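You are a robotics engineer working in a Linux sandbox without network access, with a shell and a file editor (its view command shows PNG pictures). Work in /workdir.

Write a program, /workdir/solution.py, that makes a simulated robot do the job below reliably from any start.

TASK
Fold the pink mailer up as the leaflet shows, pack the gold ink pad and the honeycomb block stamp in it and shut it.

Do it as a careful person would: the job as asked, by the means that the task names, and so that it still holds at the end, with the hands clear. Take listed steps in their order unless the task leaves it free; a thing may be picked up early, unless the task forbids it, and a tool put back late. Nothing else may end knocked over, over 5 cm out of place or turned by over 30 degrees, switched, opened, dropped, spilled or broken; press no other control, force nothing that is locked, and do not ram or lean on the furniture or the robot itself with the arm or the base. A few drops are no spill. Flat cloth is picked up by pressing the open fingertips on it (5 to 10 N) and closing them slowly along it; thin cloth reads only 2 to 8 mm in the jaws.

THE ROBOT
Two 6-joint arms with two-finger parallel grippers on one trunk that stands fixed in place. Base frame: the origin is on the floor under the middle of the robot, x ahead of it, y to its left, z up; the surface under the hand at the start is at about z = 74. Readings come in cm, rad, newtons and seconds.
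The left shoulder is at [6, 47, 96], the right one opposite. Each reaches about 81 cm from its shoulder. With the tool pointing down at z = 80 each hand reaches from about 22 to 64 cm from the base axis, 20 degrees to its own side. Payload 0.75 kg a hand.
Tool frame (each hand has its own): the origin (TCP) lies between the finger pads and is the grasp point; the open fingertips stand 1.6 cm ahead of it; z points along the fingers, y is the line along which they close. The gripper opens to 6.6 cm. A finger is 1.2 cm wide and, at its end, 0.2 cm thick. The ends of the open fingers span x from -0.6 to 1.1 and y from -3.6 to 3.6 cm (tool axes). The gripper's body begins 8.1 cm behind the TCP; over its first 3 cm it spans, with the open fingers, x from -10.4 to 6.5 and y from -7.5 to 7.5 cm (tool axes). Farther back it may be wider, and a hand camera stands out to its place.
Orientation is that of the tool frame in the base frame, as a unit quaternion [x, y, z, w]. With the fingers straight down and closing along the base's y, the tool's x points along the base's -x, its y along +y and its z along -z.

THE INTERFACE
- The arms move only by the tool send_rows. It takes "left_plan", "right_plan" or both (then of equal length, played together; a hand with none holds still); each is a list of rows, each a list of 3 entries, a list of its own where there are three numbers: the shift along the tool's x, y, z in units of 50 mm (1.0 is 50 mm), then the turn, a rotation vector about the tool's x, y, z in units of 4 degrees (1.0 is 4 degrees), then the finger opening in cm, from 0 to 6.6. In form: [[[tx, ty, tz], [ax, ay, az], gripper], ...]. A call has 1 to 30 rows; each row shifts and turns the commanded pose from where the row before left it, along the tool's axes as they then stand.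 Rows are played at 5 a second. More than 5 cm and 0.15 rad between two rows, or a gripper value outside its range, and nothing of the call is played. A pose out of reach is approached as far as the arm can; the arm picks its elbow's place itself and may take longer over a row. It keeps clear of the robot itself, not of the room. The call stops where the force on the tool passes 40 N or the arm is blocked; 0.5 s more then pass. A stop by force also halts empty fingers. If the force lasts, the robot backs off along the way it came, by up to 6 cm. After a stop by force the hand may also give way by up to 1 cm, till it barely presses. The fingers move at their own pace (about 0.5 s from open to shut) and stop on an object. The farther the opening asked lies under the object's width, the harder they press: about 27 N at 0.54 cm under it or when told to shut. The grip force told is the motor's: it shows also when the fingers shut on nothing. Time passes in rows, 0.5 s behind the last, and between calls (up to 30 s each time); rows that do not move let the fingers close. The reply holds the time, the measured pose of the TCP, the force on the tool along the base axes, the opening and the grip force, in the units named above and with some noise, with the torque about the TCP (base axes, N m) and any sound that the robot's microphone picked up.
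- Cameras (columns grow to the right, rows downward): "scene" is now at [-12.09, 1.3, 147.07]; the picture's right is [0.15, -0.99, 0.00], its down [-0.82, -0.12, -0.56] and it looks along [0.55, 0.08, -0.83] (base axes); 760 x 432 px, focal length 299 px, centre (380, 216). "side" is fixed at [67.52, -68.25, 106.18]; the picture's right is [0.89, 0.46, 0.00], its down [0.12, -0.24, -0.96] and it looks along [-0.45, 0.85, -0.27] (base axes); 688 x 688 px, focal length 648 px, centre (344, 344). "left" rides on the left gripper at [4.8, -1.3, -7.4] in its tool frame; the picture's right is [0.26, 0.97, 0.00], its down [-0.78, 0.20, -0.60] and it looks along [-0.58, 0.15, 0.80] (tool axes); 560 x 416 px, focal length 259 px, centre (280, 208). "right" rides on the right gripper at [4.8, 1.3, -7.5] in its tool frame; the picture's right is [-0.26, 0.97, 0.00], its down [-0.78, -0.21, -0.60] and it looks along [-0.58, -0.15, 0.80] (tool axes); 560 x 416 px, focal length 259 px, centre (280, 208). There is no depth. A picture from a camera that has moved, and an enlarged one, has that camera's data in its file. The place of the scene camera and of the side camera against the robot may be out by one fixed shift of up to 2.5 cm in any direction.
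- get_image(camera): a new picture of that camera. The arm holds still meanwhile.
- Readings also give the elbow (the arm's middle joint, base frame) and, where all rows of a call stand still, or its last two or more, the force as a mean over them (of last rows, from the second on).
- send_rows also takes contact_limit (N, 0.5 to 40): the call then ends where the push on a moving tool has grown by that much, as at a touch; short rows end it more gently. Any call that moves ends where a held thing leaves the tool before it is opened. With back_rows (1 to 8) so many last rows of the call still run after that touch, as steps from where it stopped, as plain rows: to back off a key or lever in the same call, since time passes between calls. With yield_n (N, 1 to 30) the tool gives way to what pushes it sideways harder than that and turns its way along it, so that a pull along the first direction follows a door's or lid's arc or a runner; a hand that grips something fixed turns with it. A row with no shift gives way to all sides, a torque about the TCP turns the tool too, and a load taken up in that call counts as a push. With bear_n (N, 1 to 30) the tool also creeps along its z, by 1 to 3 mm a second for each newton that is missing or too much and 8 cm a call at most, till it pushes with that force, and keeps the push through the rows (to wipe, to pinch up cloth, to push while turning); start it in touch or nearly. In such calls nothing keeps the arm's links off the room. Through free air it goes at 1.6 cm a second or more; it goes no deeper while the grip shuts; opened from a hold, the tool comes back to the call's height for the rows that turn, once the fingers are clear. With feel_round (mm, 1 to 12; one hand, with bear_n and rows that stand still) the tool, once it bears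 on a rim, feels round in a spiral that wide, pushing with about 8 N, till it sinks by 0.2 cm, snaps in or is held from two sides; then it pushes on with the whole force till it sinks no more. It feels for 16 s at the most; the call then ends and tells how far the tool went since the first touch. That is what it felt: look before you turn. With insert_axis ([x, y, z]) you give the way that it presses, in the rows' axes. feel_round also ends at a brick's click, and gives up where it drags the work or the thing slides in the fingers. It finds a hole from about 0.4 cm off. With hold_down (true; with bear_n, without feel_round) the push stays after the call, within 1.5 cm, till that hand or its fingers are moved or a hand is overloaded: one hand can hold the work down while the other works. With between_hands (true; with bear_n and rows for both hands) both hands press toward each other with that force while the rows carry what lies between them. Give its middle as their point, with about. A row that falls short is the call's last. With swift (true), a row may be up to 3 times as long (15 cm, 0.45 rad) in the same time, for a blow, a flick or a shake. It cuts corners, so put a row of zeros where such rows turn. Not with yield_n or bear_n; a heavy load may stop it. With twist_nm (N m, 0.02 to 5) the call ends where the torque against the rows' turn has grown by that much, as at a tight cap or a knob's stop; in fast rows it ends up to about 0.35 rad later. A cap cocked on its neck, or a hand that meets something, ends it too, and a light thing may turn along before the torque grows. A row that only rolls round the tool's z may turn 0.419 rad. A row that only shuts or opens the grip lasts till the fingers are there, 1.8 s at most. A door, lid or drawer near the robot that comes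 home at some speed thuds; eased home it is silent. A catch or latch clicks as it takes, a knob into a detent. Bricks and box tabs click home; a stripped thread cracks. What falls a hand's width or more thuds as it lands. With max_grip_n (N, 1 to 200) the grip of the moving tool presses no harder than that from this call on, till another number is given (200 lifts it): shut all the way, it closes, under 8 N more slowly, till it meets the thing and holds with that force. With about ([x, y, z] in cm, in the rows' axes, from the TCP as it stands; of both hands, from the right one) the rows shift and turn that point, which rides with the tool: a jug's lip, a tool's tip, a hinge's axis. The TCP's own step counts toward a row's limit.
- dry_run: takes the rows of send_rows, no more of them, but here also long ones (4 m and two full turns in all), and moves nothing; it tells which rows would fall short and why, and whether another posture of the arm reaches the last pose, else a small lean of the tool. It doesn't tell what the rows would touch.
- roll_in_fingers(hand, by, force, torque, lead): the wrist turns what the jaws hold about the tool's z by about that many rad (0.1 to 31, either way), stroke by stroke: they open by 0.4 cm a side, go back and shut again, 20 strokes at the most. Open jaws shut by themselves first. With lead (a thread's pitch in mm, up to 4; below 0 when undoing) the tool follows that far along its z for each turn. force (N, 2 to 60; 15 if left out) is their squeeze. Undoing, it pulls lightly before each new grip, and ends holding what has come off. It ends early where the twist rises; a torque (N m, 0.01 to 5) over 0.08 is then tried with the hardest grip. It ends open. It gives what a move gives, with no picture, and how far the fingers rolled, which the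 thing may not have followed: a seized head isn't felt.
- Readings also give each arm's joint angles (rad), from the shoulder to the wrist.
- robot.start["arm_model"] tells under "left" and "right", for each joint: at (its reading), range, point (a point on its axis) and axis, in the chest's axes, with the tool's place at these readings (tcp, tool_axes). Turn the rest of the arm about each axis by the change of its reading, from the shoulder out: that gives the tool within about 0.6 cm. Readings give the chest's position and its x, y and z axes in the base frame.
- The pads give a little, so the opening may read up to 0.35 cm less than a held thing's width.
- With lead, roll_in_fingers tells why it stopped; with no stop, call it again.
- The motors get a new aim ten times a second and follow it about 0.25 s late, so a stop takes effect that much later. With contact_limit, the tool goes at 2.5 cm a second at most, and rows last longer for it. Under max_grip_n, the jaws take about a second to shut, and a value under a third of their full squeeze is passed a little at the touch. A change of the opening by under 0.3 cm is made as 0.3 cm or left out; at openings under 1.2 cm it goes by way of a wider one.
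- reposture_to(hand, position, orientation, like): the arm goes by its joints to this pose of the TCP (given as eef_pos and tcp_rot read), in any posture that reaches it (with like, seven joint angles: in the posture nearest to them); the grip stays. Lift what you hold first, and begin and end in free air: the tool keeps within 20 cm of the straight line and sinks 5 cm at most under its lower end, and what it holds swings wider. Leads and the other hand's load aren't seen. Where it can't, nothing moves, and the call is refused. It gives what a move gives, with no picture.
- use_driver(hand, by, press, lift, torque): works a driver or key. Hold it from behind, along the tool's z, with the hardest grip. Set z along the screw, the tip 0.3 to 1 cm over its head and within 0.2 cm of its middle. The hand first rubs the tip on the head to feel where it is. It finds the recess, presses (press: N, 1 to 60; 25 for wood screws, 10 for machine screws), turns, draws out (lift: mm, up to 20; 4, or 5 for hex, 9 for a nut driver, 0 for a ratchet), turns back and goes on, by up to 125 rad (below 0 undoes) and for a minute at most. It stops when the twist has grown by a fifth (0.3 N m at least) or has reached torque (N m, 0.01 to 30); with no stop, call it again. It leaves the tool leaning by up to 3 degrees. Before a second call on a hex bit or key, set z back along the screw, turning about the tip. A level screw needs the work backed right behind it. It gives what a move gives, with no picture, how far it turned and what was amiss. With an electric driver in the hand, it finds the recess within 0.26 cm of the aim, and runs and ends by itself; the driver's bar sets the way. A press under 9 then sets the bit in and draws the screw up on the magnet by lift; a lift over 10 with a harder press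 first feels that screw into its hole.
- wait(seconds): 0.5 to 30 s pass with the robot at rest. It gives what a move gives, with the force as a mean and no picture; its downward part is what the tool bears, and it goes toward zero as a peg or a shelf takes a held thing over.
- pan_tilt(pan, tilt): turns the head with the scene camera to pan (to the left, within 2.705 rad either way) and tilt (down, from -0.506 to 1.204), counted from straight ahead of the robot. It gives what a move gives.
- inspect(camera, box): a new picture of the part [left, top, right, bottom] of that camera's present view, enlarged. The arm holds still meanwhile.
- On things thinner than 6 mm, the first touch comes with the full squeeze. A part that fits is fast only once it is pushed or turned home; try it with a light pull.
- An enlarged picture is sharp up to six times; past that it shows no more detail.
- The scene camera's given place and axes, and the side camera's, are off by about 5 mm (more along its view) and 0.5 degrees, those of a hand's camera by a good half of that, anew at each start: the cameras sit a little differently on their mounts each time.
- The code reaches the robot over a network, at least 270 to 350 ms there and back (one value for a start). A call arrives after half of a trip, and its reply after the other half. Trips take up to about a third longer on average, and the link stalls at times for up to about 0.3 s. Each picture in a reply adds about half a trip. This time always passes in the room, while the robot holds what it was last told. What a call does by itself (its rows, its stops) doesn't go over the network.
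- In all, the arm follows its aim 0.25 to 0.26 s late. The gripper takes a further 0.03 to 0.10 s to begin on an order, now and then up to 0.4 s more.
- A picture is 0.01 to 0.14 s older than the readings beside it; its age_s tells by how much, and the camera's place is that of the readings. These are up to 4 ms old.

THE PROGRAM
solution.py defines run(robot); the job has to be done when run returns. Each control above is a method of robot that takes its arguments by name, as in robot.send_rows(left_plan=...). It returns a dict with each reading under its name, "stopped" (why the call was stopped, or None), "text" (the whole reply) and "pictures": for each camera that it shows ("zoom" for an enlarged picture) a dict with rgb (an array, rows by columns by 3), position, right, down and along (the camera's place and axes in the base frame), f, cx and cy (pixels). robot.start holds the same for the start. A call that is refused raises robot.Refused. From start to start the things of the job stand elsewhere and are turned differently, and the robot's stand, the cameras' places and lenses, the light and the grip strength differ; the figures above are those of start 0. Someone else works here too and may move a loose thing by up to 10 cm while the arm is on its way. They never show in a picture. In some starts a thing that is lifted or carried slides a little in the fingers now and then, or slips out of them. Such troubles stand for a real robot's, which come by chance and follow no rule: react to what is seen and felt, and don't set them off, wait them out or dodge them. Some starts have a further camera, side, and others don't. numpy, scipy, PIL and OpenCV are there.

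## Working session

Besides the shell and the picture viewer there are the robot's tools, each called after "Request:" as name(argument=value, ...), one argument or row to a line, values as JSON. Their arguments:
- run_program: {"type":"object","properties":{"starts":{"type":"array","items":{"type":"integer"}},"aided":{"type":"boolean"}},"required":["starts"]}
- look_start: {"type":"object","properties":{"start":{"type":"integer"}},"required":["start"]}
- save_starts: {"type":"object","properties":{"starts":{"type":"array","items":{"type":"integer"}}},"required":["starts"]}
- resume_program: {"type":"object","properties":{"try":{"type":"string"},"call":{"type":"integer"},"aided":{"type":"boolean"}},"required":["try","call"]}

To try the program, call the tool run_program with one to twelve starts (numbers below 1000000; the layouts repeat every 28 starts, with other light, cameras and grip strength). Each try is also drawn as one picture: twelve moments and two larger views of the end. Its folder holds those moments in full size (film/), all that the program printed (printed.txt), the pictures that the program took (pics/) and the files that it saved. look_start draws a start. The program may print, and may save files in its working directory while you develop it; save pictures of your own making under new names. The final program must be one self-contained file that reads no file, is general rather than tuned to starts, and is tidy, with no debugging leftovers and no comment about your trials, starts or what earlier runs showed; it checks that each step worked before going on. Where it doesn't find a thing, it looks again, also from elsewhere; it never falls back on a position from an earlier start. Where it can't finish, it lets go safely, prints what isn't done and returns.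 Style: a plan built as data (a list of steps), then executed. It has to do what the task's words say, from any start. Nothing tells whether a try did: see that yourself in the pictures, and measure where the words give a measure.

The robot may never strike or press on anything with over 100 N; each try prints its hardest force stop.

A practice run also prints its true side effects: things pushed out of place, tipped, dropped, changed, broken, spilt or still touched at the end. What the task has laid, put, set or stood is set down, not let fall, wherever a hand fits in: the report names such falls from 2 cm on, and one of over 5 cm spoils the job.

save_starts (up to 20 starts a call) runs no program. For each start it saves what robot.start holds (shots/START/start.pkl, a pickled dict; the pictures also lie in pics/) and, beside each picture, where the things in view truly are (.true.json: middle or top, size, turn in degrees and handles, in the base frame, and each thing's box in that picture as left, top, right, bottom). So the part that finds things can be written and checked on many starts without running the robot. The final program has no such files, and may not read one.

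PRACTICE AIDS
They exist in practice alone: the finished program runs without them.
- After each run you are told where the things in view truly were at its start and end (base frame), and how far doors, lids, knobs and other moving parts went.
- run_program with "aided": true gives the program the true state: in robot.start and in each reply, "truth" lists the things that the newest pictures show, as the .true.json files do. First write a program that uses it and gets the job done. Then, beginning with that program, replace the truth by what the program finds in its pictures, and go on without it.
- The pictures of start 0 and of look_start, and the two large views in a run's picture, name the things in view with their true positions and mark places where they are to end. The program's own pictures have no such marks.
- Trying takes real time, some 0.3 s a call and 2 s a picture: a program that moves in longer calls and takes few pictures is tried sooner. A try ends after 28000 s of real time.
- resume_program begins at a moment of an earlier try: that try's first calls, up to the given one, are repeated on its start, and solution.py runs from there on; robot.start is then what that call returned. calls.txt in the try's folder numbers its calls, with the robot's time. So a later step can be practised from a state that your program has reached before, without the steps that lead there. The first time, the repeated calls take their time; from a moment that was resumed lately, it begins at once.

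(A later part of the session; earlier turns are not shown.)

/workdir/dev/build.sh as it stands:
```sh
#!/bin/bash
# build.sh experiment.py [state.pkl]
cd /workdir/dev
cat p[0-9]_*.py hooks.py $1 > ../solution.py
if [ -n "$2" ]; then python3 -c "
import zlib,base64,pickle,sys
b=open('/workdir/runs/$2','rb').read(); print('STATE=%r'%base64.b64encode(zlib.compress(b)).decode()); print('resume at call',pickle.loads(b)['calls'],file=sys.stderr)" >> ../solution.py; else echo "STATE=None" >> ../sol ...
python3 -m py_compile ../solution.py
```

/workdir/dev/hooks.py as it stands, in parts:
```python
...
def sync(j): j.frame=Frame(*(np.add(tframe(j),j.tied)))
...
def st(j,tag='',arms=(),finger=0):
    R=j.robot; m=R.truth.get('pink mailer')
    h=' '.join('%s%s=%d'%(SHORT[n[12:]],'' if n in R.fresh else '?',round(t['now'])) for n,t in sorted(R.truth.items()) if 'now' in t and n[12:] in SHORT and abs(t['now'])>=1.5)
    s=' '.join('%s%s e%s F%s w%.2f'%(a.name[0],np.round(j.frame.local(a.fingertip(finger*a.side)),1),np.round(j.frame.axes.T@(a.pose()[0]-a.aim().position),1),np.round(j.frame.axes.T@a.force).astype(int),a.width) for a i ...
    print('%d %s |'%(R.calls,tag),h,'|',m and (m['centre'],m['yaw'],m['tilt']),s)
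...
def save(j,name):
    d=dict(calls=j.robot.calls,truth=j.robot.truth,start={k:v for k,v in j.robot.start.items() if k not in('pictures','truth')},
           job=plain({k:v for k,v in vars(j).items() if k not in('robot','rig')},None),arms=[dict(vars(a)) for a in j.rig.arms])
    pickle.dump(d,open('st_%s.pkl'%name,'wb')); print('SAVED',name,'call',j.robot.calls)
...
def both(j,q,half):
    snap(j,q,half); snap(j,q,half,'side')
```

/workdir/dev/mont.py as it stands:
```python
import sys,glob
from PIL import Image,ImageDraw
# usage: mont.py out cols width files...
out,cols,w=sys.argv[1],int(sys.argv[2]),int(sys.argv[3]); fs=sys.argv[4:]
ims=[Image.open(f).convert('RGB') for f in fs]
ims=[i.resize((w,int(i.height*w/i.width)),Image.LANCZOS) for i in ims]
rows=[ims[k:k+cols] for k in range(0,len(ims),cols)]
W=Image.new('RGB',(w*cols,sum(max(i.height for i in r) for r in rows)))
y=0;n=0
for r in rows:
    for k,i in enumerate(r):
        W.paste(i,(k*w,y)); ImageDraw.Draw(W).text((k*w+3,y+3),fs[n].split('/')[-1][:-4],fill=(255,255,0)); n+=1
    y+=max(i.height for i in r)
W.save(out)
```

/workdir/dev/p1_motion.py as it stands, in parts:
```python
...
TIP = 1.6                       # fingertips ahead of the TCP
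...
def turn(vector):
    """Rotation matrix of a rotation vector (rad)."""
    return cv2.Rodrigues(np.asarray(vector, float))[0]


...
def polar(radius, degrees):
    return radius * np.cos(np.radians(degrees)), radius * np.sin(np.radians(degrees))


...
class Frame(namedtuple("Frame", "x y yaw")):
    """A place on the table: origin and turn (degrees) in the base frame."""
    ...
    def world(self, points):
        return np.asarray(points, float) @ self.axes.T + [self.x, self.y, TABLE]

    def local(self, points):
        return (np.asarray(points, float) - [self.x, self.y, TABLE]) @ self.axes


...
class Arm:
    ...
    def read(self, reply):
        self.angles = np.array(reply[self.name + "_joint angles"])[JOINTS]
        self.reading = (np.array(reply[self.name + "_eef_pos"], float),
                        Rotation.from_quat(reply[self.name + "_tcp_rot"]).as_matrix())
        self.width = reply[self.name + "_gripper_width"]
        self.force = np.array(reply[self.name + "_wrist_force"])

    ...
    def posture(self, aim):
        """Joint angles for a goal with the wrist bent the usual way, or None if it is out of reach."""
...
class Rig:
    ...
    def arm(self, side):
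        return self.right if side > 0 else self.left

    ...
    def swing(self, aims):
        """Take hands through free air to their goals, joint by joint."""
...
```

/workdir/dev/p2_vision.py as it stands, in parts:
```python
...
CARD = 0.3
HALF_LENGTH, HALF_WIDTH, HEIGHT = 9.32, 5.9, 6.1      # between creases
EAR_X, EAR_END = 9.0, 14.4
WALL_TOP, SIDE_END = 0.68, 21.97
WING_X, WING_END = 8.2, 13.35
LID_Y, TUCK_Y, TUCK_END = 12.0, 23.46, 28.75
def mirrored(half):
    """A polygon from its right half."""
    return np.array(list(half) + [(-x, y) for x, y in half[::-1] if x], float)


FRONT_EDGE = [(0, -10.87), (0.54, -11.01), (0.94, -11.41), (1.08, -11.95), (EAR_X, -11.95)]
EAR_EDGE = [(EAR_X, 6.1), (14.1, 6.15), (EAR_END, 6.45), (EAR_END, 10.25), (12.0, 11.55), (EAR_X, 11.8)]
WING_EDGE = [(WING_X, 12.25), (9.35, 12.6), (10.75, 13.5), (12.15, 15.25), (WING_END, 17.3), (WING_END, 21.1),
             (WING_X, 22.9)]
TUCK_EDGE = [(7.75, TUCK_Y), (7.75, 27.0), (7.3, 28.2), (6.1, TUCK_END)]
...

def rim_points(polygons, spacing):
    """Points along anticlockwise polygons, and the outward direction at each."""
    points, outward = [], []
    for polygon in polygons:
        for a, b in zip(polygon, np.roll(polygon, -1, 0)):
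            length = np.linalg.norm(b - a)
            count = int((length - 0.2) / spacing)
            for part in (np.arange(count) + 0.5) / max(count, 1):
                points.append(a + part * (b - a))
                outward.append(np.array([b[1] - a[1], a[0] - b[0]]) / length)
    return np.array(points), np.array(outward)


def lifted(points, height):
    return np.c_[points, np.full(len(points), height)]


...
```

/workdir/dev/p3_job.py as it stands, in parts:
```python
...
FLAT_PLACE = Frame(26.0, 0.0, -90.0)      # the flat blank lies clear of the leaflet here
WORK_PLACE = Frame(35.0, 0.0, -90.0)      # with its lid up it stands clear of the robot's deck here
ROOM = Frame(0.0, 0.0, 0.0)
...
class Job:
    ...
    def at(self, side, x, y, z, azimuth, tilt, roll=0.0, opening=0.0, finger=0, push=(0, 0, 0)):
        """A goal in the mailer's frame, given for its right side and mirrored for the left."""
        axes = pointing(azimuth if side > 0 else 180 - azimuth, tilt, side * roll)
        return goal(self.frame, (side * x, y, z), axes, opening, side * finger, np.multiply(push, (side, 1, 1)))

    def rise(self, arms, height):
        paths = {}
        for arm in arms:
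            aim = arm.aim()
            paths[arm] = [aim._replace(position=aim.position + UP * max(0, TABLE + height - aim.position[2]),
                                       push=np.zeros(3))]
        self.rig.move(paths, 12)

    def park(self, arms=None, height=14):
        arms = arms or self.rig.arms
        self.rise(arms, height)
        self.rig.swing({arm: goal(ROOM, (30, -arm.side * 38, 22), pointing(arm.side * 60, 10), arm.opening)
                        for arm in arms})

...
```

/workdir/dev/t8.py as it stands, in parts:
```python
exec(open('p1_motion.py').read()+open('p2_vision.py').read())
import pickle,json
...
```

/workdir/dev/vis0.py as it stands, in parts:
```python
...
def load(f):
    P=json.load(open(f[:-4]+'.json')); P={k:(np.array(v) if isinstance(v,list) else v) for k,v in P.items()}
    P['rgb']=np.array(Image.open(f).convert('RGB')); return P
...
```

Request:
resume_program(
  try="009_start3",
  call=69,
  aided=false,
)

```text
start 3: the program ran to its end; ended at 174 s after 12 calls; force stops 0; side effects: none; picture: runs/017_start3/film.png
truly, at the start (base frame, cm): pink mailer middle [29.5, 0.7, 74.1], turned -120.0 degrees; gold ink pad middle [39.5, 32.0, 74.9], turned 152.0 degrees; pink mailer inside top [29.8, 0.5, 74.3], turned -120.0 degrees; honeycomb block stamp middle [36.8, -35.5, 74.9], turned -96.0 degrees; pink mailer right lid wing middle [39.8, -17.2, 74.1], turned to 0.0 degrees (shut 90.0, open 0.0); pink mailer right back ear middle [31.4, -13.8, 74.1], turned to 0.0 degrees (shut 90.0, open 0.0); pink mailer lid middle [44.9, -8.1, 74.1], turned to -0.0 degrees (shut 90.0, open 0.0); pink mailer left front ear middle [27.6, 15.2, 74.1], turned to -0.0 degrees (shut 90.0, open 0.0);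 pink mailer left outer wall middle [35.6, 11.5, 74.1], turned to -0.0 degrees (shut 90.0, open 0.0); pink mailer left wall top middle [37.3, 14.4, 74.1], turned to 0.0 degrees (shut 90.0, open 0.0); pink mailer back wall middle [37.3, -3.7, 74.1], turned to -0.0 degrees (shut 90.0, open 0.0); pink mailer left inner wall middle [39.0, 17.3, 74.1], turned to 0.0 degrees (shut 90.0, open 0.0); pink mailer tuck flap middle [52.2, -12.3, 74.1], turned to -0.0 degrees (shut 90.0, open 0.0); pink mailer right outer wall middle [23.3, -10.1, 74.1], turned to -0.0 degrees (shut 90.0, open 0.0); pink mailer right wall top middle [21.7, -13.0, 74.1], turned to 0.0 degrees (shut 90.0, open 0.0); pink mailer right inner wall middle [20.0, -15.9, 74.1], turned to 0.0 degrees (shut 90.0, open 0.0)
truly, at the end (base frame, cm): pink mailer middle [26.7, 1.0, 74.1], turned -96.0 degrees; gold ink pad middle [39.5, 32.0, 74.9], turned 152.0 degrees; pink mailer inside top [27.1, 1.0, 74.3], turned -96.0 degrees; honeycomb block stamp middle [36.8, -35.5, 74.9], turned -96.0 degrees; pink mailer right lid wing middle [43.5, -11.1, 74.2], turned to 0.0 degrees (shut 90.0, open 0.0); pink mailer right back ear middle [34.4, -11.4, 74.2], turned to 0.0 degrees (shut 90.0, open 0.0); pink mailer right inner wall middle [24.9, -18.0, 74.2], turned to 0.0 degrees (shut 90.0, open 0.0); pink mailer right wall top middle [25.2, -14.7, 74.2], turned to 0.0 degrees (shut 90.0, open 0.0); pink mailer right outer wall middle [25.5, -11.4, 74.2], turned to 0.0 degrees (shut 90.0, open 0.0); pink mailer left inner wall middle [28.6, 20.0, 74.2], turned to -0.0 degrees (shut 90.0, open 0.0); pink mailer lid middle [44.4, -0.7, 74.2], turned to -0.0 degrees (shut 90.0, open 0.0); pink mailer back wall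 middle [35.6, 0.1, 74.2], turned to 0.0 degrees (shut 90.0, open 0.0); pink mailer left wall top middle [28.2, 16.7, 74.2], turned to 0.0 degrees (shut 90.0, open 0.0); pink mailer tuck flap middle [52.8, -1.5, 74.1], turned to -0.0 degrees (shut 90.0, open 0.0); pink mailer left outer wall middle [27.9, 13.3, 74.2], turned to 0.0 degrees (shut 90.0, open 0.0); pink mailer right front ear middle [16.8, -9.7, 74.2], turned to 0.0 degrees (shut 90.0, open 0.0)
truly, parts that move: pink mailer right lid wing turns from 90 (shut) to 0 (open) degrees: 0 at the start, 0 to 0 on the way, 0 at the end; pink mailer right back ear turns from 90 (shut) to 0 (open) degrees: 0 at the start, 0 to 0 on the way, 0 at the end; pink mailer lid turns from 90 (shut) to 0 (open) degrees: -0 at the start, -0 to -0 on the way, -0 at the end; pink mailer left front ear turns from 90 (shut) to 0 (open) degrees: -0 at the start, -0 to -0 on the way, 0 at the end; pink mailer left outer wall turns from 90 (shut) to 0 (open) degrees: -0 at the start, -0 to -0 on the way, 0 at the end; pink mailer left wall top turns from 90 (shut) to 0 (open) degrees: 0 at the start, 0 to 0 on the way, 0 at the end; pink mailer back wall turns from 90 (shut) to 0 (open) degrees: -0 at the start, -0 to -0 on the way, 0 at the end; pink mailer left inner wall turns from 90 (shut) to 0 (open) degrees: 0 at the start, 0 to 0 on the way, -0 at the end
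[[-171.56 -100.56    5.44 -171.56 -101.56 -171.56]
 [ 171.56   66.56  174.56  171.56  122.56  171.56]]
```

View /workdir/runs/017_start3/grip.png

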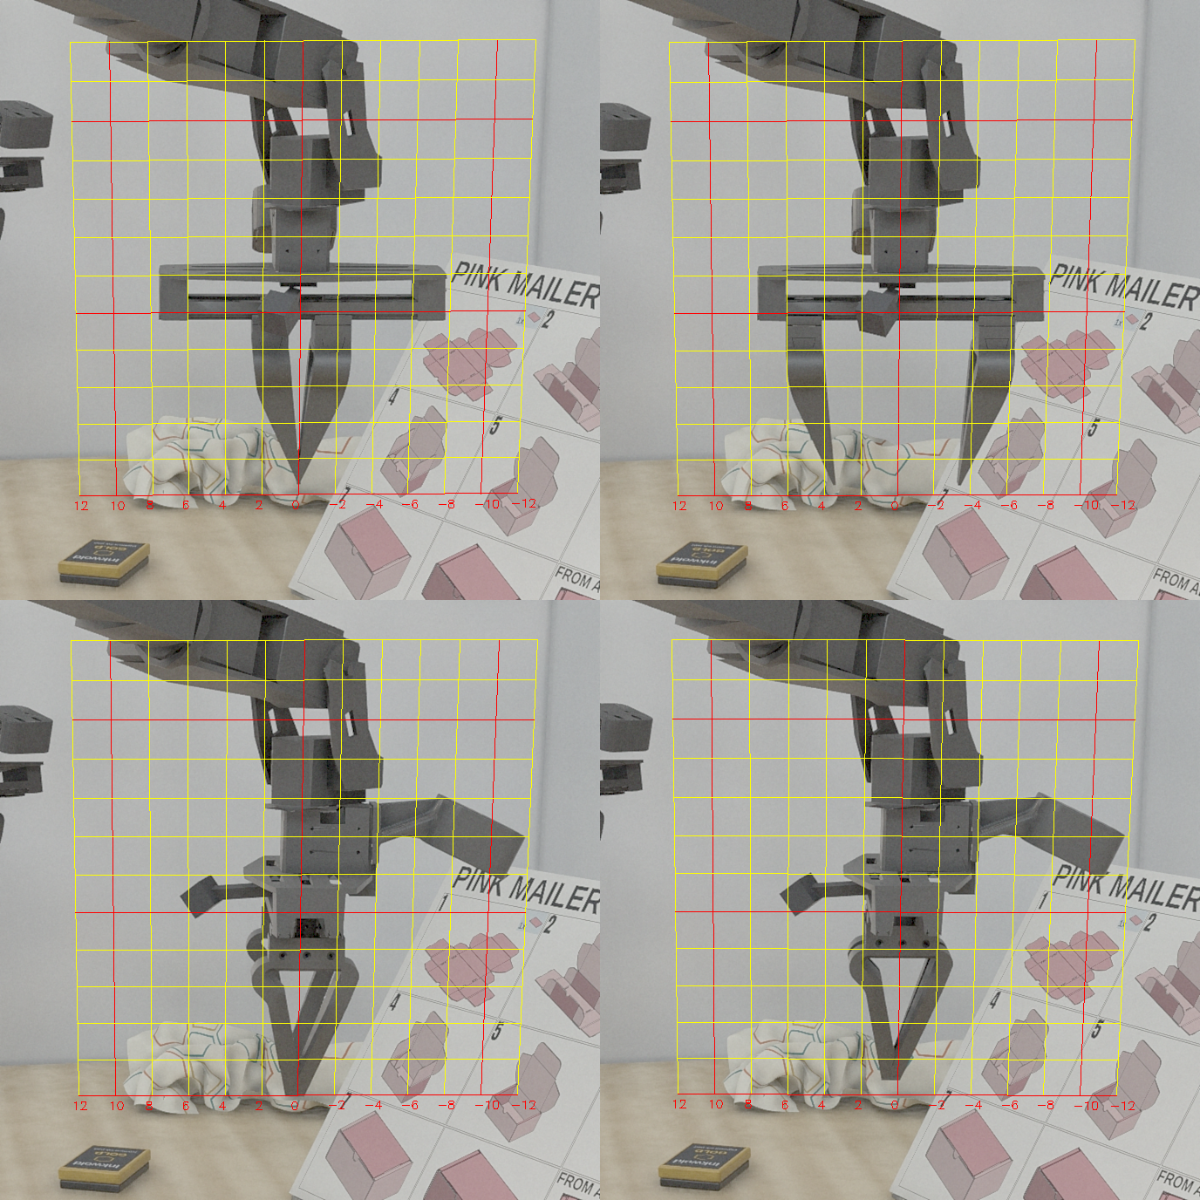

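```bash
cd /workdir/dev
python3 - <<'E'
s=open('p2_vision.py').read()
add='''

def flap_table():
    """For each flap: its parent, a point of its crease, the crease's direction, and its outline when flat."""
    def band(half, near, far):
        return [(-half, near), (half, near), (half, far), (-half, far)]

    table = {"back": (None, (0, HALF_WIDTH), (1, 0), band(EAR_X, HALF_WIDTH, LID_Y)),
             "front": (None, (0, -HALF_WIDTH), (-1, 0), mirrored(FRONT_EDGE + [(EAR_X, -HALF_WIDTH)])),
             "lid": ("back", (0, LID_Y), (1, 0), band(WING_X, LID_Y, TUCK_Y)),
             "tuck": ("lid", (0, TUCK_Y), (1, 0), mirrored(TUCK_EDGE))}
    for side in (-1, 1):
        for name, parent, x, outline in [
                ("back ear", "back", EAR_X, EAR_EDGE),
                ("front ear", "front", EAR_X, [(x, -y) for x, y in EAR_EDGE]),
                ("wing", "lid", WING_X, WING_EDGE),
                ("outer", None, HALF_LENGTH, [point[::-1] for point in band(6.02, HALF_LENGTH, TOP_X)]),
                ("top", ("outer", side), TOP_X, [point[::-1] for point in band(5.67, TOP_X, INNER_X)]),
                ("inner", ("top", side), INNER_X, [(INNER_X, -5.67), (SIDE_END, -5.38), (SIDE_END, 5.38),
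                                                   (INNER_X, 5.67)])]:
            table[name, side] = (parent, (side * x, 0), (0, -side), np.array(outline) * (side, 1))
    return table


FLAPS = flap_table()
BOTTOM = np.array([(-1, -1), (1, -1), (1, 1), (-1, 1)]) * (HALF_LENGTH, HALF_WIDTH)


def hinged(folds):
    """For each flap the turn and shift that take it from flat to its place, with creases folded by these degrees."""
    places = {None: (np.eye(3), np.zeros(3))}
    for name, (parent, point, direction, _) in FLAPS.items():
        axes, shift = places[parent]
        point = np.r_[point, CARD / 2]
        rotation = turn(np.r_[direction, 0] * np.radians(folds.get(name, 0)))
        places[name] = (axes @ rotation, axes @ (point - rotation @ point) + shift)
    return places


def panels(folds):
    """The corners of every panel (None: the bottom) in the mailer's frame."""
    return {name: lifted(FLAPS[name][3] if name else BOTTOM, CARD / 2) @ axes.T + shift
            for name, (axes, shift) in hinged(folds).items()}


def rim_points('''
s=s.replace("\n\ndef rim_points(",add,1).replace("WALL_TOP, SIDE_END = 0.68, 21.97","TOP_X, INNER_X, SIDE_END = 15.43, 16.11, 21.97")
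open('p2_vision.py','w').write(s)
E
cat > clear.py <<'E'
import pickle,numpy as np
for f in ('p1_motion.py','p2_vision.py','p3_job.py'): exec(open('/workdir/dev/'+f).read())
np.set_printoptions(precision=1,suppress=True,linewidth=200)
class FakeRobot: start=pickle.load(open('/workdir/shots/3/start.pkl','rb'))
j=Job(FakeRobot); j.frame=WORK_PLACE
def box(x0,x1,y0,y1,h0,h1):
    g=np.stack(np.meshgrid(*[np.linspace(a,b,max(2,int(abs(b-a)/.6)+1)) for a,b in ((x0,x1),(y0,y1),(h0,h1))]),-1).reshape(-1,3); return g
def hand(o,side):
    P={}
    for f in (-1,1):
        pts=[]
        for h in np.arange(0,9.1,.3):
            hh=min(h,6.3); pts.append(box(-.6-.29*hh,.6+.29*hh,f*(o/2+max(0,hh-2)*.13),f*(o/2+.2+.36*hh),h,h))
        P['f%+d'%f]=np.vstack(pts)
    P['rail']=box(-2,2,-7.5,7.5,9.1,12); P['cam']=box(2,6.3,side*1.3-1,side*1.3+1,9.1,11.4)
    P['dummy']=np.vstack([box(-4,-7,-1.5,1.5,13,15.5),box(-7,-10,-2.5,2.5,12,15.5),box(-9,-11.5,-2.5,2.5,11.3,14)]); P['wrist']=box(-4,2,-3,3,12,24)
    return {k:v*[1,1,-1]+[0,0,TIP] for k,v in P.items()}
def cloud(g,side): return {k:j.frame.local(v@g.axes.T+g.position) for k,v in hand(g.opening,side).items()}
def check(tag,goals,folds,lim=1.0):
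    from scipy.spatial import cKDTree
    pl=hinged(folds); out=[]; C={s:cloud(g,s) for s,g in goals.items()}
    for s,g in goals.items():
        q=j.rig.arm(s).posture(g); out.append('%s q=%s'%('LR'[s>0],None if q is None else np.round(np.degrees(q)).astype(int)))
        for k,p in C[s].items():
            if p[:,2].min()<lim and k[0]!='f': out.append('%s/table %.1f'%(k,p[:,2].min()))
            w=j.frame.world(p); d=np.hypot(np.maximum(w[:,0]-18,0),np.maximum(w[:,2]-83.3,0)).min()
            if d<lim+.5: out.append('%s/deck %.1f'%(k,d))
            for n,(A,t) in pl.items():
                if n is None: continue
                l=(p-t)@A; near=l[np.abs(l[:,2]-.15)<lim+.2]; poly=np.float32(FLAPS[n][3])
                if len(near):
                    d=np.array([np.hypot(max(0,-cv2.pointPolygonTest(poly,(float(x),float(y)),True)),z-.15) for x,y,z in near])-.15
                    if d.min()<lim:
                        ins=np.array([cv2.pointPolygonTest(poly,(float(x),float(y)),False)>0 for x,y,z in near]); z=near[ins,2]-.15
                        thru=len(z) and z.min()<-.3 and z.max()>.3
                        out.append('%s/%s %s'%(k,n if isinstance(n,str) else n[0]+'LR'[n[1]>0],'THRU' if thru else '%.1f'%d.min()))
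    if len(C)==2:
        d=cKDTree(np.vstack(list(C[1].values()))).query(np.vstack(list(C[-1].values())))[0].min()
        out.append('hands %.1f'%d)
    print(tag,'|',', '.join(out))
E
cat > c1.py <<'E'
exec(open('clear.py').read())
j.frame=FLAT_PLACE
H=j.at(-1,1,-.5,.4,180,12,-90)
for roll in (90,-90):
  check('catch',{-1:H,1:j.at(1,14.4,8.6,0,180,8,roll,5,-np.sign(roll))},{})
  for a in (0,40,72):
    y,z=polar(4.8,a); check('corner %d'%a,{-1:H,1:j.at(1,9,5.9+y,z,180,45,roll,5,-np.sign(roll))},{'back':a,('back ear',1):46})
j.frame=Frame(34,0,-90)
H=j.at(-1,7.5,-3,.9,180,50,0,4.5)
for a in (35,70,90,110,130,145):
    y,z=polar(4.8,a-10); check('sweep %d'%a,{-1:H,1:j.at(1,7.8,5.9+y,z,180,55,0)},{'back':a,('back ear',1):20})
H=j.at(-1,1,1,.4,180,12,-90)
for roll in (90,-90):
  check('catch',{-1:H,1:j.at(1,14.4,-8.6,0,180,8,roll,5,-np.sign(roll))},{'back':71})
  for a in (0,72):
    y,z=polar(4.8,a); check('corner %d'%a,{-1:H,1:j.at(1,9,-5.9-y,z,180,45,roll,5,-np.sign(roll))},{'back':71,'front':a,('front ear',1):46})
for a in (35,90,145):
    y,z=polar(4.8,a-10); check('sweep %d'%a,{-1:H,1:j.at(1,7.8,-5.9-y,z,180,55,0)},{'back':71,'front':a,('front ear',1):20})
E
python3 c1.py
```

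```text
catch | L q=[  65   39   93    8   37 -121], R q=[ 48  35 101   9  39  42], f-1/back earR 0.0, f+1/back 0.5, f+1/back earR 0.4, hands 5.3
corner 0 | L q=[  65   39   93    8   37 -121], R q=[ 39  37 110  89  34 -40], f-1/back 0.0, f-1/lid 0.9, f-1/back earR -0.0, f-1/wingR 1.0, hands 7.8
corner 40 | L q=[  65   39   93    8   37 -121], R q=[ 40  32 112  85  33 -34], f-1/back -0.0, f-1/back earR -0.1, f-1/wingR 0.6, hands 6.8
corner 72 | L q=[  65   39   93    8   37 -121], R q=[ 42  27 117  86  32 -34], f-1/back -0.1, f-1/back earR THRU, f-1/wingR 0.8, f+1/lid 0.1, f+1/wingR 0.1, rail/wingR 0.5, hands 5.0
catch | L q=[  65   39   93    8   37 -121], R q=[  48   35  101    8   38 -138], f-1/back 0.5, f-1/back earR 0.4, f+1/back earR 0.0, hands 5.3
corner 0 | L q=[  65   39   93    8   37 -121], R q=[ 39  37 110  89  34 140], f+1/back 0.0, f+1/lid 0.9, f+1/back earR -0.0, f+1/wingR 1.0, hands 7.8
corner 40 | L q=[  65   39   93    8   37 -121], R q=[ 40  32 112  85  33 146], f+1/back -0.0, f+1/back earR -0.1, f+1/wingR 0.6, hands 6.8
corner 72 | L q=[  65   39   93    8   37 -121], R q=[ 42  27 117  87  32 146], f-1/lid 0.1, f-1/wingR 0.1, f+1/back -0.1, f+1/back earR THRU, f+1/wingR 0.8, rail/wingR 0.5, cam/wingR 0.4, hands 5.0
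sweep 35 | L q=[  43   37  121  113   38 -153], f-1/front 0.4, f-1/front earL 0.6, f-1/outerL 0.7, f+1/outerL 0.7, R q=[  29   46   97   88   46 -133], f-1/back THRU, f-1/lid 0.0, f-1/back earR THRU, f-1/wingR -0.0, f+1/back THRU, f+1/lid 0.5, f+1/back earR THRU, f+1/wingR 0.7, rail/wingR 0.7, hands 18.1
sweep 70 | L q=[  43   37  121  113   38 -153], f-1/front 0.4, f-1/front earL 0.6, f-1/outerL 0.7, f+1/outerL 0.7, R q=[  31   41  102   89   45 -133], f-1/back 0.2, f-1/lid 0.2, f-1/back earR 0.3, f-1/wingR THRU, f+1/back THRU, f+1/lid 0.2, f+1/back earR THRU, f+1/wingR -0.1, rail/wingR 0.6, hands 17.3
sweep 90 | L q=[  43   37  121  113   38 -153], f-1/front 0.4, f-1/front earL 0.6, f-1/outerL 0.7, f+1/outerL 0.7, R q=[  32   39  106   92   44 -135], f-1/back 0.7, f-1/lid 0.7, f-1/back earR 0.7, f-1/wingR 0.7, f+1/back -0.1, f+1/lid 0.1, f+1/back earR -0.1, f+1/wingR THRU, rail/wingR 0.6, hands 16.7
sweep 110 | L q=[  43   37  121  113   38 -153], f-1/front 0.4, f-1/front earL 0.6, f-1/outerL 0.7, f+1/outerL 0.7, dummy/lid 0.6, dummy/tuck 0.9, dummy/wingL 0.6, R q=[  33   37  109   95   44 -138], f-1/back 0.5, f-1/back earR 0.6, f+1/back 0.1, f+1/lid 0.5, f+1/back earR 0.1, f+1/wingR -0.1, rail/wingR 0.6, hands 16.0
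sweep 130 | L q=[  43   37  121  113   38 -153], f-1/front 0.4, f-1/front earL 0.6, f-1/outerL 0.7, f+1/back earL 0.6, f+1/wingL THRU, f+1/outerL 0.7, rail/wingL 0.1, wrist/wingL 0.6, R q=[  34   37  112   99   43 -142], f-1/back 0.3, f-1/back earR 0.5, f+1/back 0.1, f+1/lid 0.9, f+1/back earR 0.1, f+1/wingR 0.8, rail/wingR 0.6, hands 15.4
sweep 145 | L q=[  43   37  121  113   38 -153], f-1/front 0.4, f-1/front earL 0.6, f-1/wingL -0.1, f-1/outerL 0.7, f+1/back 0.3, f+1/lid 0.4, f+1/back earL -0.1, f+1/wingL THRU, f+1/outerL 0.7, rail/wingL THRU, R q=[  35   38  114  102   43 -145], f-1/back 0.2, f-1/back earR 0.4, f+1/back 0.0, f+1/back earR 0.1, hands 15.1
catch | L q=[  55   46   78    9   46 -131], R q=[ 59  28 115   8  30  52], f-1/front earR 0.0, f+1/front 0.5, f+1/front earR 0.4, cam/deck 1.1, hands 5.8
corner 0 | L q=[  55   46   78    9   46 -131], R q=[ 55  29 131 127  31 -68], f-1/front 0.0, f-1/front earR -0.0, cam/deck 0.0, hands 8.3
corner 72 | L q=[  55   46   78    9   46 -131], R q=[ 50  22 127 104  28 -46], f-1/front -0.1, f-1/front earR THRU, hands 5.4
catch | L q=[  55   46   78    9   46 -131], R q=[  59   28  115    8   30 -128], f-1/front 0.5, f-1/front earR 0.4, f+1/front earR 0.0, hands 5.8
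corner 0 | L q=[  55   46   78    9   46 -131], R q=[ 55  29 131 127  31 112], f+1/front 0.0, f+1/front earR -0.0, dummy/deck 0.0, wrist/deck 1.3, hands 8.3
corner 72 | L q=[  55   46   78    9   46 -131], R q=[ 50  22 127 104  28 134], f+1/front -0.1, f+1/front earR THRU, hands 5.4
sweep 35 | L q=[  55   46   78    9   46 -131], R q=[  51   34  134  134   46 -169], f-1/front THRU, f-1/front earR THRU, f+1/front THRU, f+1/front earR THRU, rail/deck 0.0, hands 10.0
sweep 90 | L q=[  55   46   78    9   46 -131], R q=[  45   29  130  121   42 -159], f-1/front -0.1, f-1/front earR -0.1, f+1/front 0.7, f+1/front earR 0.7, hands 7.4
sweep 145 | L q=[  55   46   78    9   46 -131], f-1/front 0.2, f+1/front 0.2, R q=[  40   34  123  113   43 -154], f-1/front 0.0, f-1/front earR 0.1, f+1/front 0.2, f+1/front earR 0.4, hands 6.7
```

```bash
cd /workdir/dev; python3 - <<'E'
s=open('p3_job.py').read()
s=s.replace("WORK_PLACE = Frame(35.0,","WORK_PLACE = Frame(37.0,")
s+='''
    def go(self, side, goals, speed=5):
        self.rig.move({self.rig.arm(side): goals}, speed)

    def hold(self, side, x, y, azimuth, tilt, roll=0.0, opening=0.0, force=18):
        """Press the mailer's bottom onto the table."""
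        def spot(z, push=0):
            return self.at(side, x, y, z, azimuth, tilt, roll, opening, push=(0, 0, -push))

        self.rig.swing({self.rig.arm(side): spot(12)})
        self.go(side, [spot(2), spot(CARD + 0.6 * np.sin(np.radians(tilt)), force)], 8)

    def pry(self, side, y, edge, crease, degrees):
        """Catch a flat flap's edge with one fingertip and carry it up, so that it stays a little raised."""
        def tip(x, z):
            return self.at(side, x, y, z, 180, 8, 90, 5, -1)

        self.rig.swing({self.rig.arm(side): tip(edge + 2, 8)})
        self.go(side, [tip(edge + 1.4, 2), tip(edge + 0.9, -0.25)], 6)
        self.go(side, [tip(edge - 1, -0.25)], 2)
        self.go(side, [tip(edge - 1, 0.9)], 1)
        arc = [np.add(polar(edge - crease - 1, angle), (crease, 0.4)) for angle in np.linspace(20, degrees, 4)]
        self.go(side, [tip(*point) for point in arc], 3)
        self.go(side, [tip(edge + 2, arc[-1][1])], 8)

    def wall_finger(self, end, x, angle):
        """The right hand with a finger behind the front (-1) or back (+1) wall, and one before it."""
        y, z = polar(4.8, angle)
        roll = 90 - end * np.interp(angle, (20, 90, 145), (0, 90, 110))
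        return self.at(1, x, end * (HALF_WIDTH + y), z + np.interp(angle, (0, 15, 90), (0.15, 0.6, 0.2)),
                       180, np.interp(angle, (20, 70), (45, 52)), roll, 4.5, -1)

    def sweep_wall(self, end, first, last):
        self.go(1, [self.wall_finger(end, 16.5, first), self.wall_finger(end, 11, first)], 7)
        self.go(1, [self.wall_finger(end, 8.2, first)], 3)
        self.go(1, [self.wall_finger(end, 8.2, angle) for angle in np.linspace(first, last, 12)], 4)
        back = 0.5 * last - 8
        self.go(1, [self.wall_finger(end, 8.2, angle) for angle in np.linspace(last, back, 4)]
                + [self.wall_finger(end, 17, back)], 7)
'''
open('p3_job.py','w').write(s)
E
cat >> hooks.py <<'E'
def verbose(j,finger=0):
    mv=j.rig.move
    def move(paths,*a,**k):
        import sys
        f=sys._getframe(1)
        if f.f_code.co_name=='go': f=f.f_back
        try: mv(paths,*a,**k)
        finally: st(j,f.f_code.co_name,list(paths),j.finger)
    j.rig.move=move; j.finger=finger
E
cat > c1.py <<'E'
exec(open('clear.py').read())
j.frame=FLAT_PLACE
H=j.at(-1,1,-.5,.4,180,12,-90)
for a in (0,40,70,85): check('b %d'%a,{-1:H,1:j.wall_finger(1,8.2,a)},{'back':a,('back ear',1):30},.6)
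j.frame=WORK_PLACE
H=j.at(-1,7,-4,.9,160,48,0)
for a in (110,130,145): check('b %d'%a,{-1:H,1:j.wall_finger(1,8.2,a)},{'back':a,('back ear',1):20},.6)
H=j.at(-1,1,1,.4,180,12,-90)
for a in (0,40,70,100,145): check('f %d'%a,{-1:H,1:j.wall_finger(-1,8.2,a)},{'back':71,'front':a,('front ear',1):20},.6)
E
python3 c1.py
```

```text
b 0 | L q=[  65   39   93    8   37 -121], R q=[ 39  38 109  88  33 -39], f-1/back -0.1, f-1/lid 0.5, f-1/back earR -0.1, hands 7.6
b 40 | L q=[  65   39   93    8   37 -121], R q=[ 40  31 115  92  34 -67], f-1/back -0.1, f-1/lid 0.2, f-1/back earR THRU, f-1/wingR 0.1, hands 5.3
b 70 | L q=[  65   39   93    8   37 -121], R q=[  41   29  123  106   38 -119], f-1/back -0.1, f-1/lid 0.0, f-1/back earR -0.1, f-1/wingR THRU, hands 4.2
b 85 | L q=[  65   39   93    8   37 -121], R q=[  42   29  126  110   38 -142], f-1/back -0.1, f-1/lid 0.0, f-1/back earR -0.1, f-1/wingR -0.1, hands 5.3
b 110 | L q=[  49   35  124  147   29 -164], R q=[  33   36  109   91   41 -142], f-1/back -0.1, f-1/lid 0.2, f-1/back earR -0.1, f-1/wingR 0.3, hands 15.5
b 130 | L q=[  49   35  124  147   29 -164], rail/wingL 0.4, dummy/tuck 0.1, wrist/wingL 0.2, R q=[  34   37  112   95   41 -154], f-1/back -0.1, f-1/lid 0.5, f-1/back earR -0.1, f+1/wingR 0.5, hands 15.4
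b 145 | L q=[  49   35  124  147   29 -164], f-1/wingL -0.1, f+1/wingL THRU, rail/wingL THRU, R q=[  35   38  114   99   41 -163], f-1/back -0.1, f-1/back earR -0.1, f+1/wingR THRU, hands 15.5
f 0 | L q=[  52   50   72   10   50 -133], R q=[ 51  31 126 117  30 -61], f-1/front -0.1, f-1/front earR 0.0, hands 8.1
f 40 | L q=[  52   50   72   10   50 -133], R q=[ 47  27 125 108  32 -27], f-1/front -0.1, f-1/front earR -0.1, hands 5.7
f 70 | L q=[  52   50   72   10   50 -133], R q=[ 41  29 123 106  38   9], f-1/front -0.1, f-1/front earR -0.1, hands 4.4
f 100 | L q=[  52   50   72   10   50 -133], R q=[ 38  32 119 101  40  41], f-1/front -0.1, f-1/front earR -0.1, hands 6.2
f 145 | L q=[  52   50   72   10   50 -133], f-1/front 0.2, f+1/front 0.2, R q=[ 34  38 113  98  41  57], f-1/front -0.1, f-1/front earR -0.1, dummy/table 0.1, hands 6.9
```

```bash
cd /workdir/dev; python3 - <<'E'
s=open('p3_job.py').read()
s=s.replace("180, np.interp(angle, (20, 70), (45, 52)), roll, 4.5, -1)","180, np.interp(end * angle, (20, 70), (45, 52)), roll, 4.5, -1)")
open('p3_job.py','w').write(s)
E
cat > x2.py <<'E'
def experiment(j):
    R=j.rig.right; L=j.rig.left; verbose(j,-1)
    j.hold(-1,1,-.5,180,12,-90); sync(j)
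    j.pry(1,8.6,EAR_END,EAR_X,50); sync(j)
    j.sweep_wall(1,0,88); both(j,(0,4,8),20)
    j.park([R]); sync(j); f=j.frame
    G=[]
    for p in (.25,.5,.75,1):
        j.frame=Frame(*(np.array(f)+p*np.subtract(WORK_PLACE,f))); G.append(j.at(-1,1,-.5,.4,180,12,-90,push=(0,4,-10)))
    j.go(-1,G,4); j.rise([L],10); sync(j); save(j,'slid')
    j.hold(-1,7,-4,170,48); sync(j)
    j.sweep_wall(1,30,145); both(j,(0,4,8),20)
    j.park([R]); j.rise([L],10); sync(j); save(j,'back')
    j.hold(-1,1,1,180,12,-90); sync(j)
    j.pry(1,-8.6,EAR_END,EAR_X,50); sync(j)
    j.sweep_wall(-1,0,145); both(j,(0,4,8),20)
    j.park(); sync(j); save(j,'walls'); both(j,(0,4,8),20)
E
./build.sh x2.py 009_start3/st_flat.pkl
```

```text
resume at call 69
```

Request:
resume_program(
  try="009_start3",
  call=69,
  aided=true,
)

```text
start 3: the program ran to its end; ended at 278 s after 47 calls; force stops 0; side effects: none; picture: runs/018_start3/film.png
truly, at the start (base frame, cm): pink mailer middle [29.5, 0.7, 74.1], turned -120.0 degrees; gold ink pad middle [39.5, 32.0, 74.9], turned 152.0 degrees; pink mailer inside top [29.8, 0.5, 74.3], turned -120.0 degrees; honeycomb block stamp middle [36.8, -35.5, 74.9], turned -96.0 degrees; pink mailer right lid wing middle [39.8, -17.2, 74.1], turned to 0.0 degrees (shut 90.0, open 0.0); pink mailer right back ear middle [31.4, -13.8, 74.1], turned to 0.0 degrees (shut 90.0, open 0.0); pink mailer lid middle [44.9, -8.1, 74.1], turned to -0.0 degrees (shut 90.0, open 0.0); pink mailer left front ear middle [27.6, 15.2, 74.1], turned to -0.0 degrees (shut 90.0, open 0.0); pink mailer left outer wall middle [35.6, 11.5, 74.1], turned to -0.0 degrees (shut 90.0, open 0.0); pink mailer left wall top middle [37.3, 14.4, 74.1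], turned to 0.0 degrees (shut 90.0, open 0.0); pink mailer back wall middle [37.3, -3.7, 74.1], turned to -0.0 degrees (shut 90.0, open 0.0); pink mailer left inner wall middle [39.0, 17.3, 74.1], turned to 0.0 degrees (shut 90.0, open 0.0); pink mailer tuck flap middle [52.2, -12.3, 74.1], turned to -0.0 degrees (shut 90.0, open 0.0); pink mailer right outer wall middle [23.3, -10.1, 74.1], turned to -0.0 degrees (shut 90.0, open 0.0); pink mailer right wall top middle [21.7, -13.0, 74.1], turned to 0.0 degrees (shut 90.0, open 0.0); pink mailer right inner wall middle [20.0, -15.9, 74.1], turned to 0.0 degrees (shut 90.0, open 0.0)
truly, at the end (base frame, cm): pink mailer middle [35.8, 0.3, 74.2], turned -95.0 degrees; gold ink pad middle [39.5, 32.0, 74.9], turned 152.0 degrees; pink mailer inside top [36.2, 0.3, 74.3], turned -95.0 degrees; honeycomb block stamp middle [36.8, -35.5, 74.9], turned -96.0 degrees; pink mailer left inner wall middle [37.5, 19.3, 74.2], turned to -0.0 degrees (shut 90.0, open 0.0); pink mailer left wall top middle [37.2, 16.0, 74.2], turned to 0.5 degrees (shut 90.0, open 0.0); pink mailer left front ear middle [28.0, 12.6, 74.2], turned to 1.2 degrees (shut 90.0, open 0.0); pink mailer left outer wall middle [36.9, 12.6, 74.2], turned to 0.0 degrees (shut 90.0, open 0.0); pink mailer right inner wall middle [34.1, -18.8, 74.2], turned to 0.0 degrees (shut 90.0, open 0.0); pink mailer right wall top middle [34.4, -15.4, 74.1], turned to 0.0 degrees (shut 90.0, open 0.0); pink mailer left back ear middle [45.1, 11.1, 75.8], turned to 1.1 degrees (shut 90.0, open 0.0); napkin middle [58.0, 56.1, 76.7], its own corners [[47.9, 66.7, 78.5], [51.7, 53.0, 74.0], [67.2, 46.6, 74.8], [73.1, 54.7, 75.5]], 23% lying open; pink mailer right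 outer wall middle [34.7, -12.1, 74.2], turned to -0.0 degrees (shut 90.0, open 0.0); pink mailer left lid wing middle [52.7, 9.3, 80.5], turned to 0.1 degrees (shut 90.0, open 0.0); pink mailer right back ear middle [42.5, -11.7, 76.7], turned to 25.7 degrees (shut 90.0, open 0.0); pink mailer right front ear middle [26.0, -10.4, 74.9], turned to 16.5 degrees (shut 90.0, open 0.0)
truly, parts that move: pink mailer right lid wing turns from 90 (shut) to 0 (open) degrees: 0 at the start, 0 to 1.8 on the way, 1.2 at the end; pink mailer right back ear turns from 90 (shut) to 0 (open) degrees: 0 at the start, 0 to 46 on the way, 25.7 at the end; pink mailer lid turns from 90 (shut) to 0 (open) degrees: -0 at the start, -1 to 0.3 on the way, -0.9 at the end; pink mailer left front ear turns from 90 (shut) to 0 (open) degrees: -0 at the start, -0 to 1.4 on the way, 1.2 at the end; pink mailer left outer wall turns from 90 (shut) to 0 (open) degrees: -0 at the start, -0 to 0.7 on the way, 0 at the end; pink mailer left wall top turns from 90 (shut) to 0 (open) degrees: 0 at the start, 0 to 0.6 on the way, 0.5 at the end; pink mailer back wall turns from 90 (shut) to 0 (open) degrees: -0 at the start, -0 to 80 on the way, 32.5 at the end; pink mailer left inner wall turns from 90 (shut) to 0 (open) degrees: 0 at the start, 0 to 0 on the way, -0 at the end
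5] w4.39
84 rise | B=27 Rbe=22 | ([26.8, 1.0, 74.1], -95.0, 0) r[17.3  9.8 11.6] e[ 0.3 -0.   0.2] F[-1 -1 -6] w4.39
86 experiment | B=23 Rbe=22 | ([36.4, -1.1, 74.1], -94.0, 0) l[-0.7 -0.7  0.4] e[ 0.3 -0.2  0. ] F[-10 -10  17] w0.00
87 rise | B=23 Rbe=22 | ([36.5, -0.9, 74.2], -94.0, 0) l[-1.4  0.1  8.1] e[-0.3  0.6 -0.3] F[-1  1 -4] w0.00
SAVED slid call 87
89 hold | B=23 Rbe=22 | ([36.5, -0.9, 74.1], -94.0, 0) l[-7.1 -3.5  1.1] e[-0.1  0.5  0.4] F[-2 -2 22] w0.00
90 sweep_wall | B=22 Rbe=28 | ([36.6, -0.8, 74.1], -93.0, 0) r[11.8 10.6  3. ] e[0.8 0.5 0. ] F[ 5 -5  3] w4.42
91 sweep_wall | B=27 Rbe=46 | ([36.9, -0.6, 74.1], -91.0, 0) r[ 9.  10.8  2.9] e[ 0.8  0.8 -0.1] F[ 9 -4  3] w4.44
92 sweep_wall | B=80 Rbe=46 | ([35.4, -0.6, 74.1], -98.0, 0) r[9.8 4.4 3.4] e[1.5 2.4 0.5] F[6 6 6] w4.46
93 sweep_wall | B=34 Rbe=26 | ([36.1, -0.3, 74.1], -95.0, 0) r[16.9  7.7  4.6] e[-0.1 -0.2 -0. ] F[-3  5 -5] w4.39
96 rise | B=34 Rbe=26 | ([36.1, -0.3, 74.1], -95.0, 0) r[17.   7.8 11.9] e[-0.  -0.1 -0.1] F[ 0 -1 -5] w4.39
98 rise | B=33 Rbe=26 | ([36.0, -0.1, 74.1], -95.0, 0) l[-7.2 -3.7  8.7] e[-0.2  0.3 -0.2] F[-1  0 -4] w0.00
SAVED back call 98
100 hold | B=33 Rbe=26 | ([36.0, -0.1, 74.1], -95.0, 0) l[-1.1  0.5  0.5] e[-0.1 -0.5  0.1] F[-1  0 25] w0.00
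102 pry | B=33 Rbe=26 | ([36.0, -0.1, 74.1], -95.0, 0) r[15.3 -8.4  0. ] e[0.  0.2 0.3] F[ 4 -2  2] w4.99
103 pry | B=33 Rbe=26 | ([36.0, -0.1, 74.1], -95.0, 0) r[14.5 -8.3 -0.1] e[1.  0.4 0.1] F[15 -4 10] w5.11
104 pry | B=33 Rbe=26 Rfe=4 | ([36.0, -0.1, 74.1], -95.0, 0) r[14.5 -8.3  0.3] e[ 1.   0.3 -0.7] F[ 5  0 -6] w5.09
105 pry | B=33 Rbe=26 Rfe=39 | ([36.0, -0.1, 74.1], -95.0, 0) r[13.3 -8.3  3.4] e[ 1.3  0.3 -0.5] F[12 -3  2] w5.16
106 pry | B=33 Rbe=26 Rfe=16 | ([36.0, -0.1, 74.1], -95.0, 0) r[16.6 -8.5  3.7] e[ 0.2  0.1 -0.1] F[-6  3 -4] w4.99
107 sweep_wall | B=33 Rbe=26 Rfe=16 | ([36.0, -0.1, 74.1], -95.0, 0) r[ 16.5 -10.2   1. ] e[5.3 0.5 0.7] F[-2  0  4] w4.39
108 sweep_wall | B=33 Rbe=26 Rfe=16 | ([36.0, -0.1, 74.1], -95.0, 0) r[ 14.3 -10.2   0.4] e[5.9 0.5 0.2] F[ 4 -1  3] w4.39
109 sweep_wall | B=33 Rbe=26 Rfe=17 | ([36.0, -0.2, 74.1], -95.0, 0) r[13.8 -1.7  3.5] e[5.5 0.3 0.7] F[ 2 -4  3] w4.39
110 sweep_wall | B=33 Rbe=26 Rfe=16 | ([36.0, -0.2, 74.1], -95.0, 0) r[22.5 -7.7  5.7] e[5.3 0.2 1.1] F[-3  3 -5] w4.39
113 rise | B=32 Rbe=26 Rfe=16 | ([35.8, 0.3, 74.2], -95.0, 0) l[-0.9  0.8 12.3] e[ 0.1 -0.2 -0.2] F[ 2  1 -3] w0.00 r[21.8 -7.4 13.1] e[4.6 0.5 1.1] F[ 1  1 -5] w4.39
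SAVED walls call 114
```

```bash
cd /workdir; head -16 runs/018_start3/printed.txt; ls runs/018_start3/pics runs/018_start3/film; sed -n '105,110p' runs/018_start3/calls.txt | cut -c1-300; python3 dev/mont.py dev/m1.png 4 400 runs/018_start3/film/*.png
```

```text
71 hold |  | ([26.7, 1.0, 74.1], -96.0, 0) l[-1.5 -0.9  0.4] e[-0.5 -0.4  0. ] F[-8 -3 27] w0.00
73 pry |  | ([26.7, 1.0, 74.1], -96.0, 0) r[15.2  8.8  0. ] e[-0.1  0.2  0.3] F[ 6 -3  6] w5.02
74 pry |  | ([26.7, 1.0, 74.1], -96.0, 0) r[14.4  8.9 -0. ] e[0.9 0.3 0.2] F[14 -7  8] w5.09
75 pry | Rbe=4 | ([26.7, 1.0, 74.1], -96.0, 0) r[14.4  8.8  0.3] e[ 0.9  0.2 -0.6] F[ 3  1 -6] w5.06
76 pry | Rbe=37 | ([26.8, 1.0, 74.1], -95.0, 0) r[13.3  8.9  3.3] e[ 1.3  0.3 -0.6] F[11 -3  1] w5.14
77 pry | Rbe=14 | ([26.8, 1.0, 74.1], -95.0, 0) r[16.4  8.5  3.6] e[-0.  -0.1 -0.2] F[-6  3 -3] w4.99
78 sweep_wall | Rbe=31 | ([26.8, 1.0, 74.1], -95.0, 0) r[10.9 11.1  0.5] e[-0.1  0.4  0.3] F[ 6 -4  3] w4.39
79 sweep_wall | Rbe=42 | ([26.8, 1.0, 74.1], -95.0, 0) r[ 9.2 11.3  0.1] e[ 1.   0.6 -0.1] F[15 -7  8] w4.44
80 sweep_wall | B=65 Rbe=33 Rwing=2 | ([26.8, 1.0, 74.1], -95.0, 0) r[9.7 7.9 4.5] e[ 1.3  1.8 -0.5] F[ 3  9 -8] w4.46
81 sweep_wall | B=27 Rbe=22 | ([26.8, 1.0, 74.1], -95.0, 0) r[17.   9.5  3.4] e[ 0.  -0.3  0. ] F[-2  1 -5] w4.39
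84 rise | B=27 Rbe=22 | ([26.8, 1.0, 74.1], -95.0, 0) r[17.3  9.8 11.6] e[ 0.3 -0.   0.2] F[-1 -1 -6] w4.39
86 experiment | B=23 Rbe=22 | ([36.4, -1.1, 74.1], -94.0, 0) l[-0.7 -0.7  0.4] e[ 0.3 -0.2  0. ] F[-10 -10  17] w0.00
87 rise | B=23 Rbe=22 | ([36.5, -0.9, 74.2], -94.0, 0) l[-1.4  0.1  8.1] e[-0.3  0.6 -0.3] F[-1  1 -4] w0.00
SAVED slid call 87
89 hold | B=23 Rbe=22 | ([36.5, -0.9, 74.1], -94.0, 0) l[-7.1 -3.5  1.1] e[-0.1  0.5  0.4] F[-2 -2 22] w0.00
90 sweep_wall | B=22 Rbe=28 | ([36.6, -0.8, 74.1], -93.0, 0) r[11.8 10.6  3. ] e[0.8 0.5 0. ] F[ 5 -5  3] w4.42
runs/018_start3/film:
00_154s.png
01_162s.png
02_171s.png
03_185s.png
04_195s.png
05_208s.png
06_208s.png
07_222s.png
08_238s.png
09_250s.png
10_265s.png
11_278s.png

runs/018_start3/pics:
091_zoom.json
091_zoom.png
107_zoom.json
107_zoom.png
108_zoom.json
108_zoom.png
122_zoom.json
122_zoom.png
123_zoom.json
123_zoom.png
142_zoom.json
142_zoom.png
143_zoom.json
143_zoom.png
146_zoom.json
146_zoom.png
147_zoom.json
147_zoom.png
105 252.5 s send_rows
106 253.9 s send_rows
107 256.5 s send_rows
108 258.3 s send_rows
109 264.7 s send_rows
110 269.2 s send_rows
```

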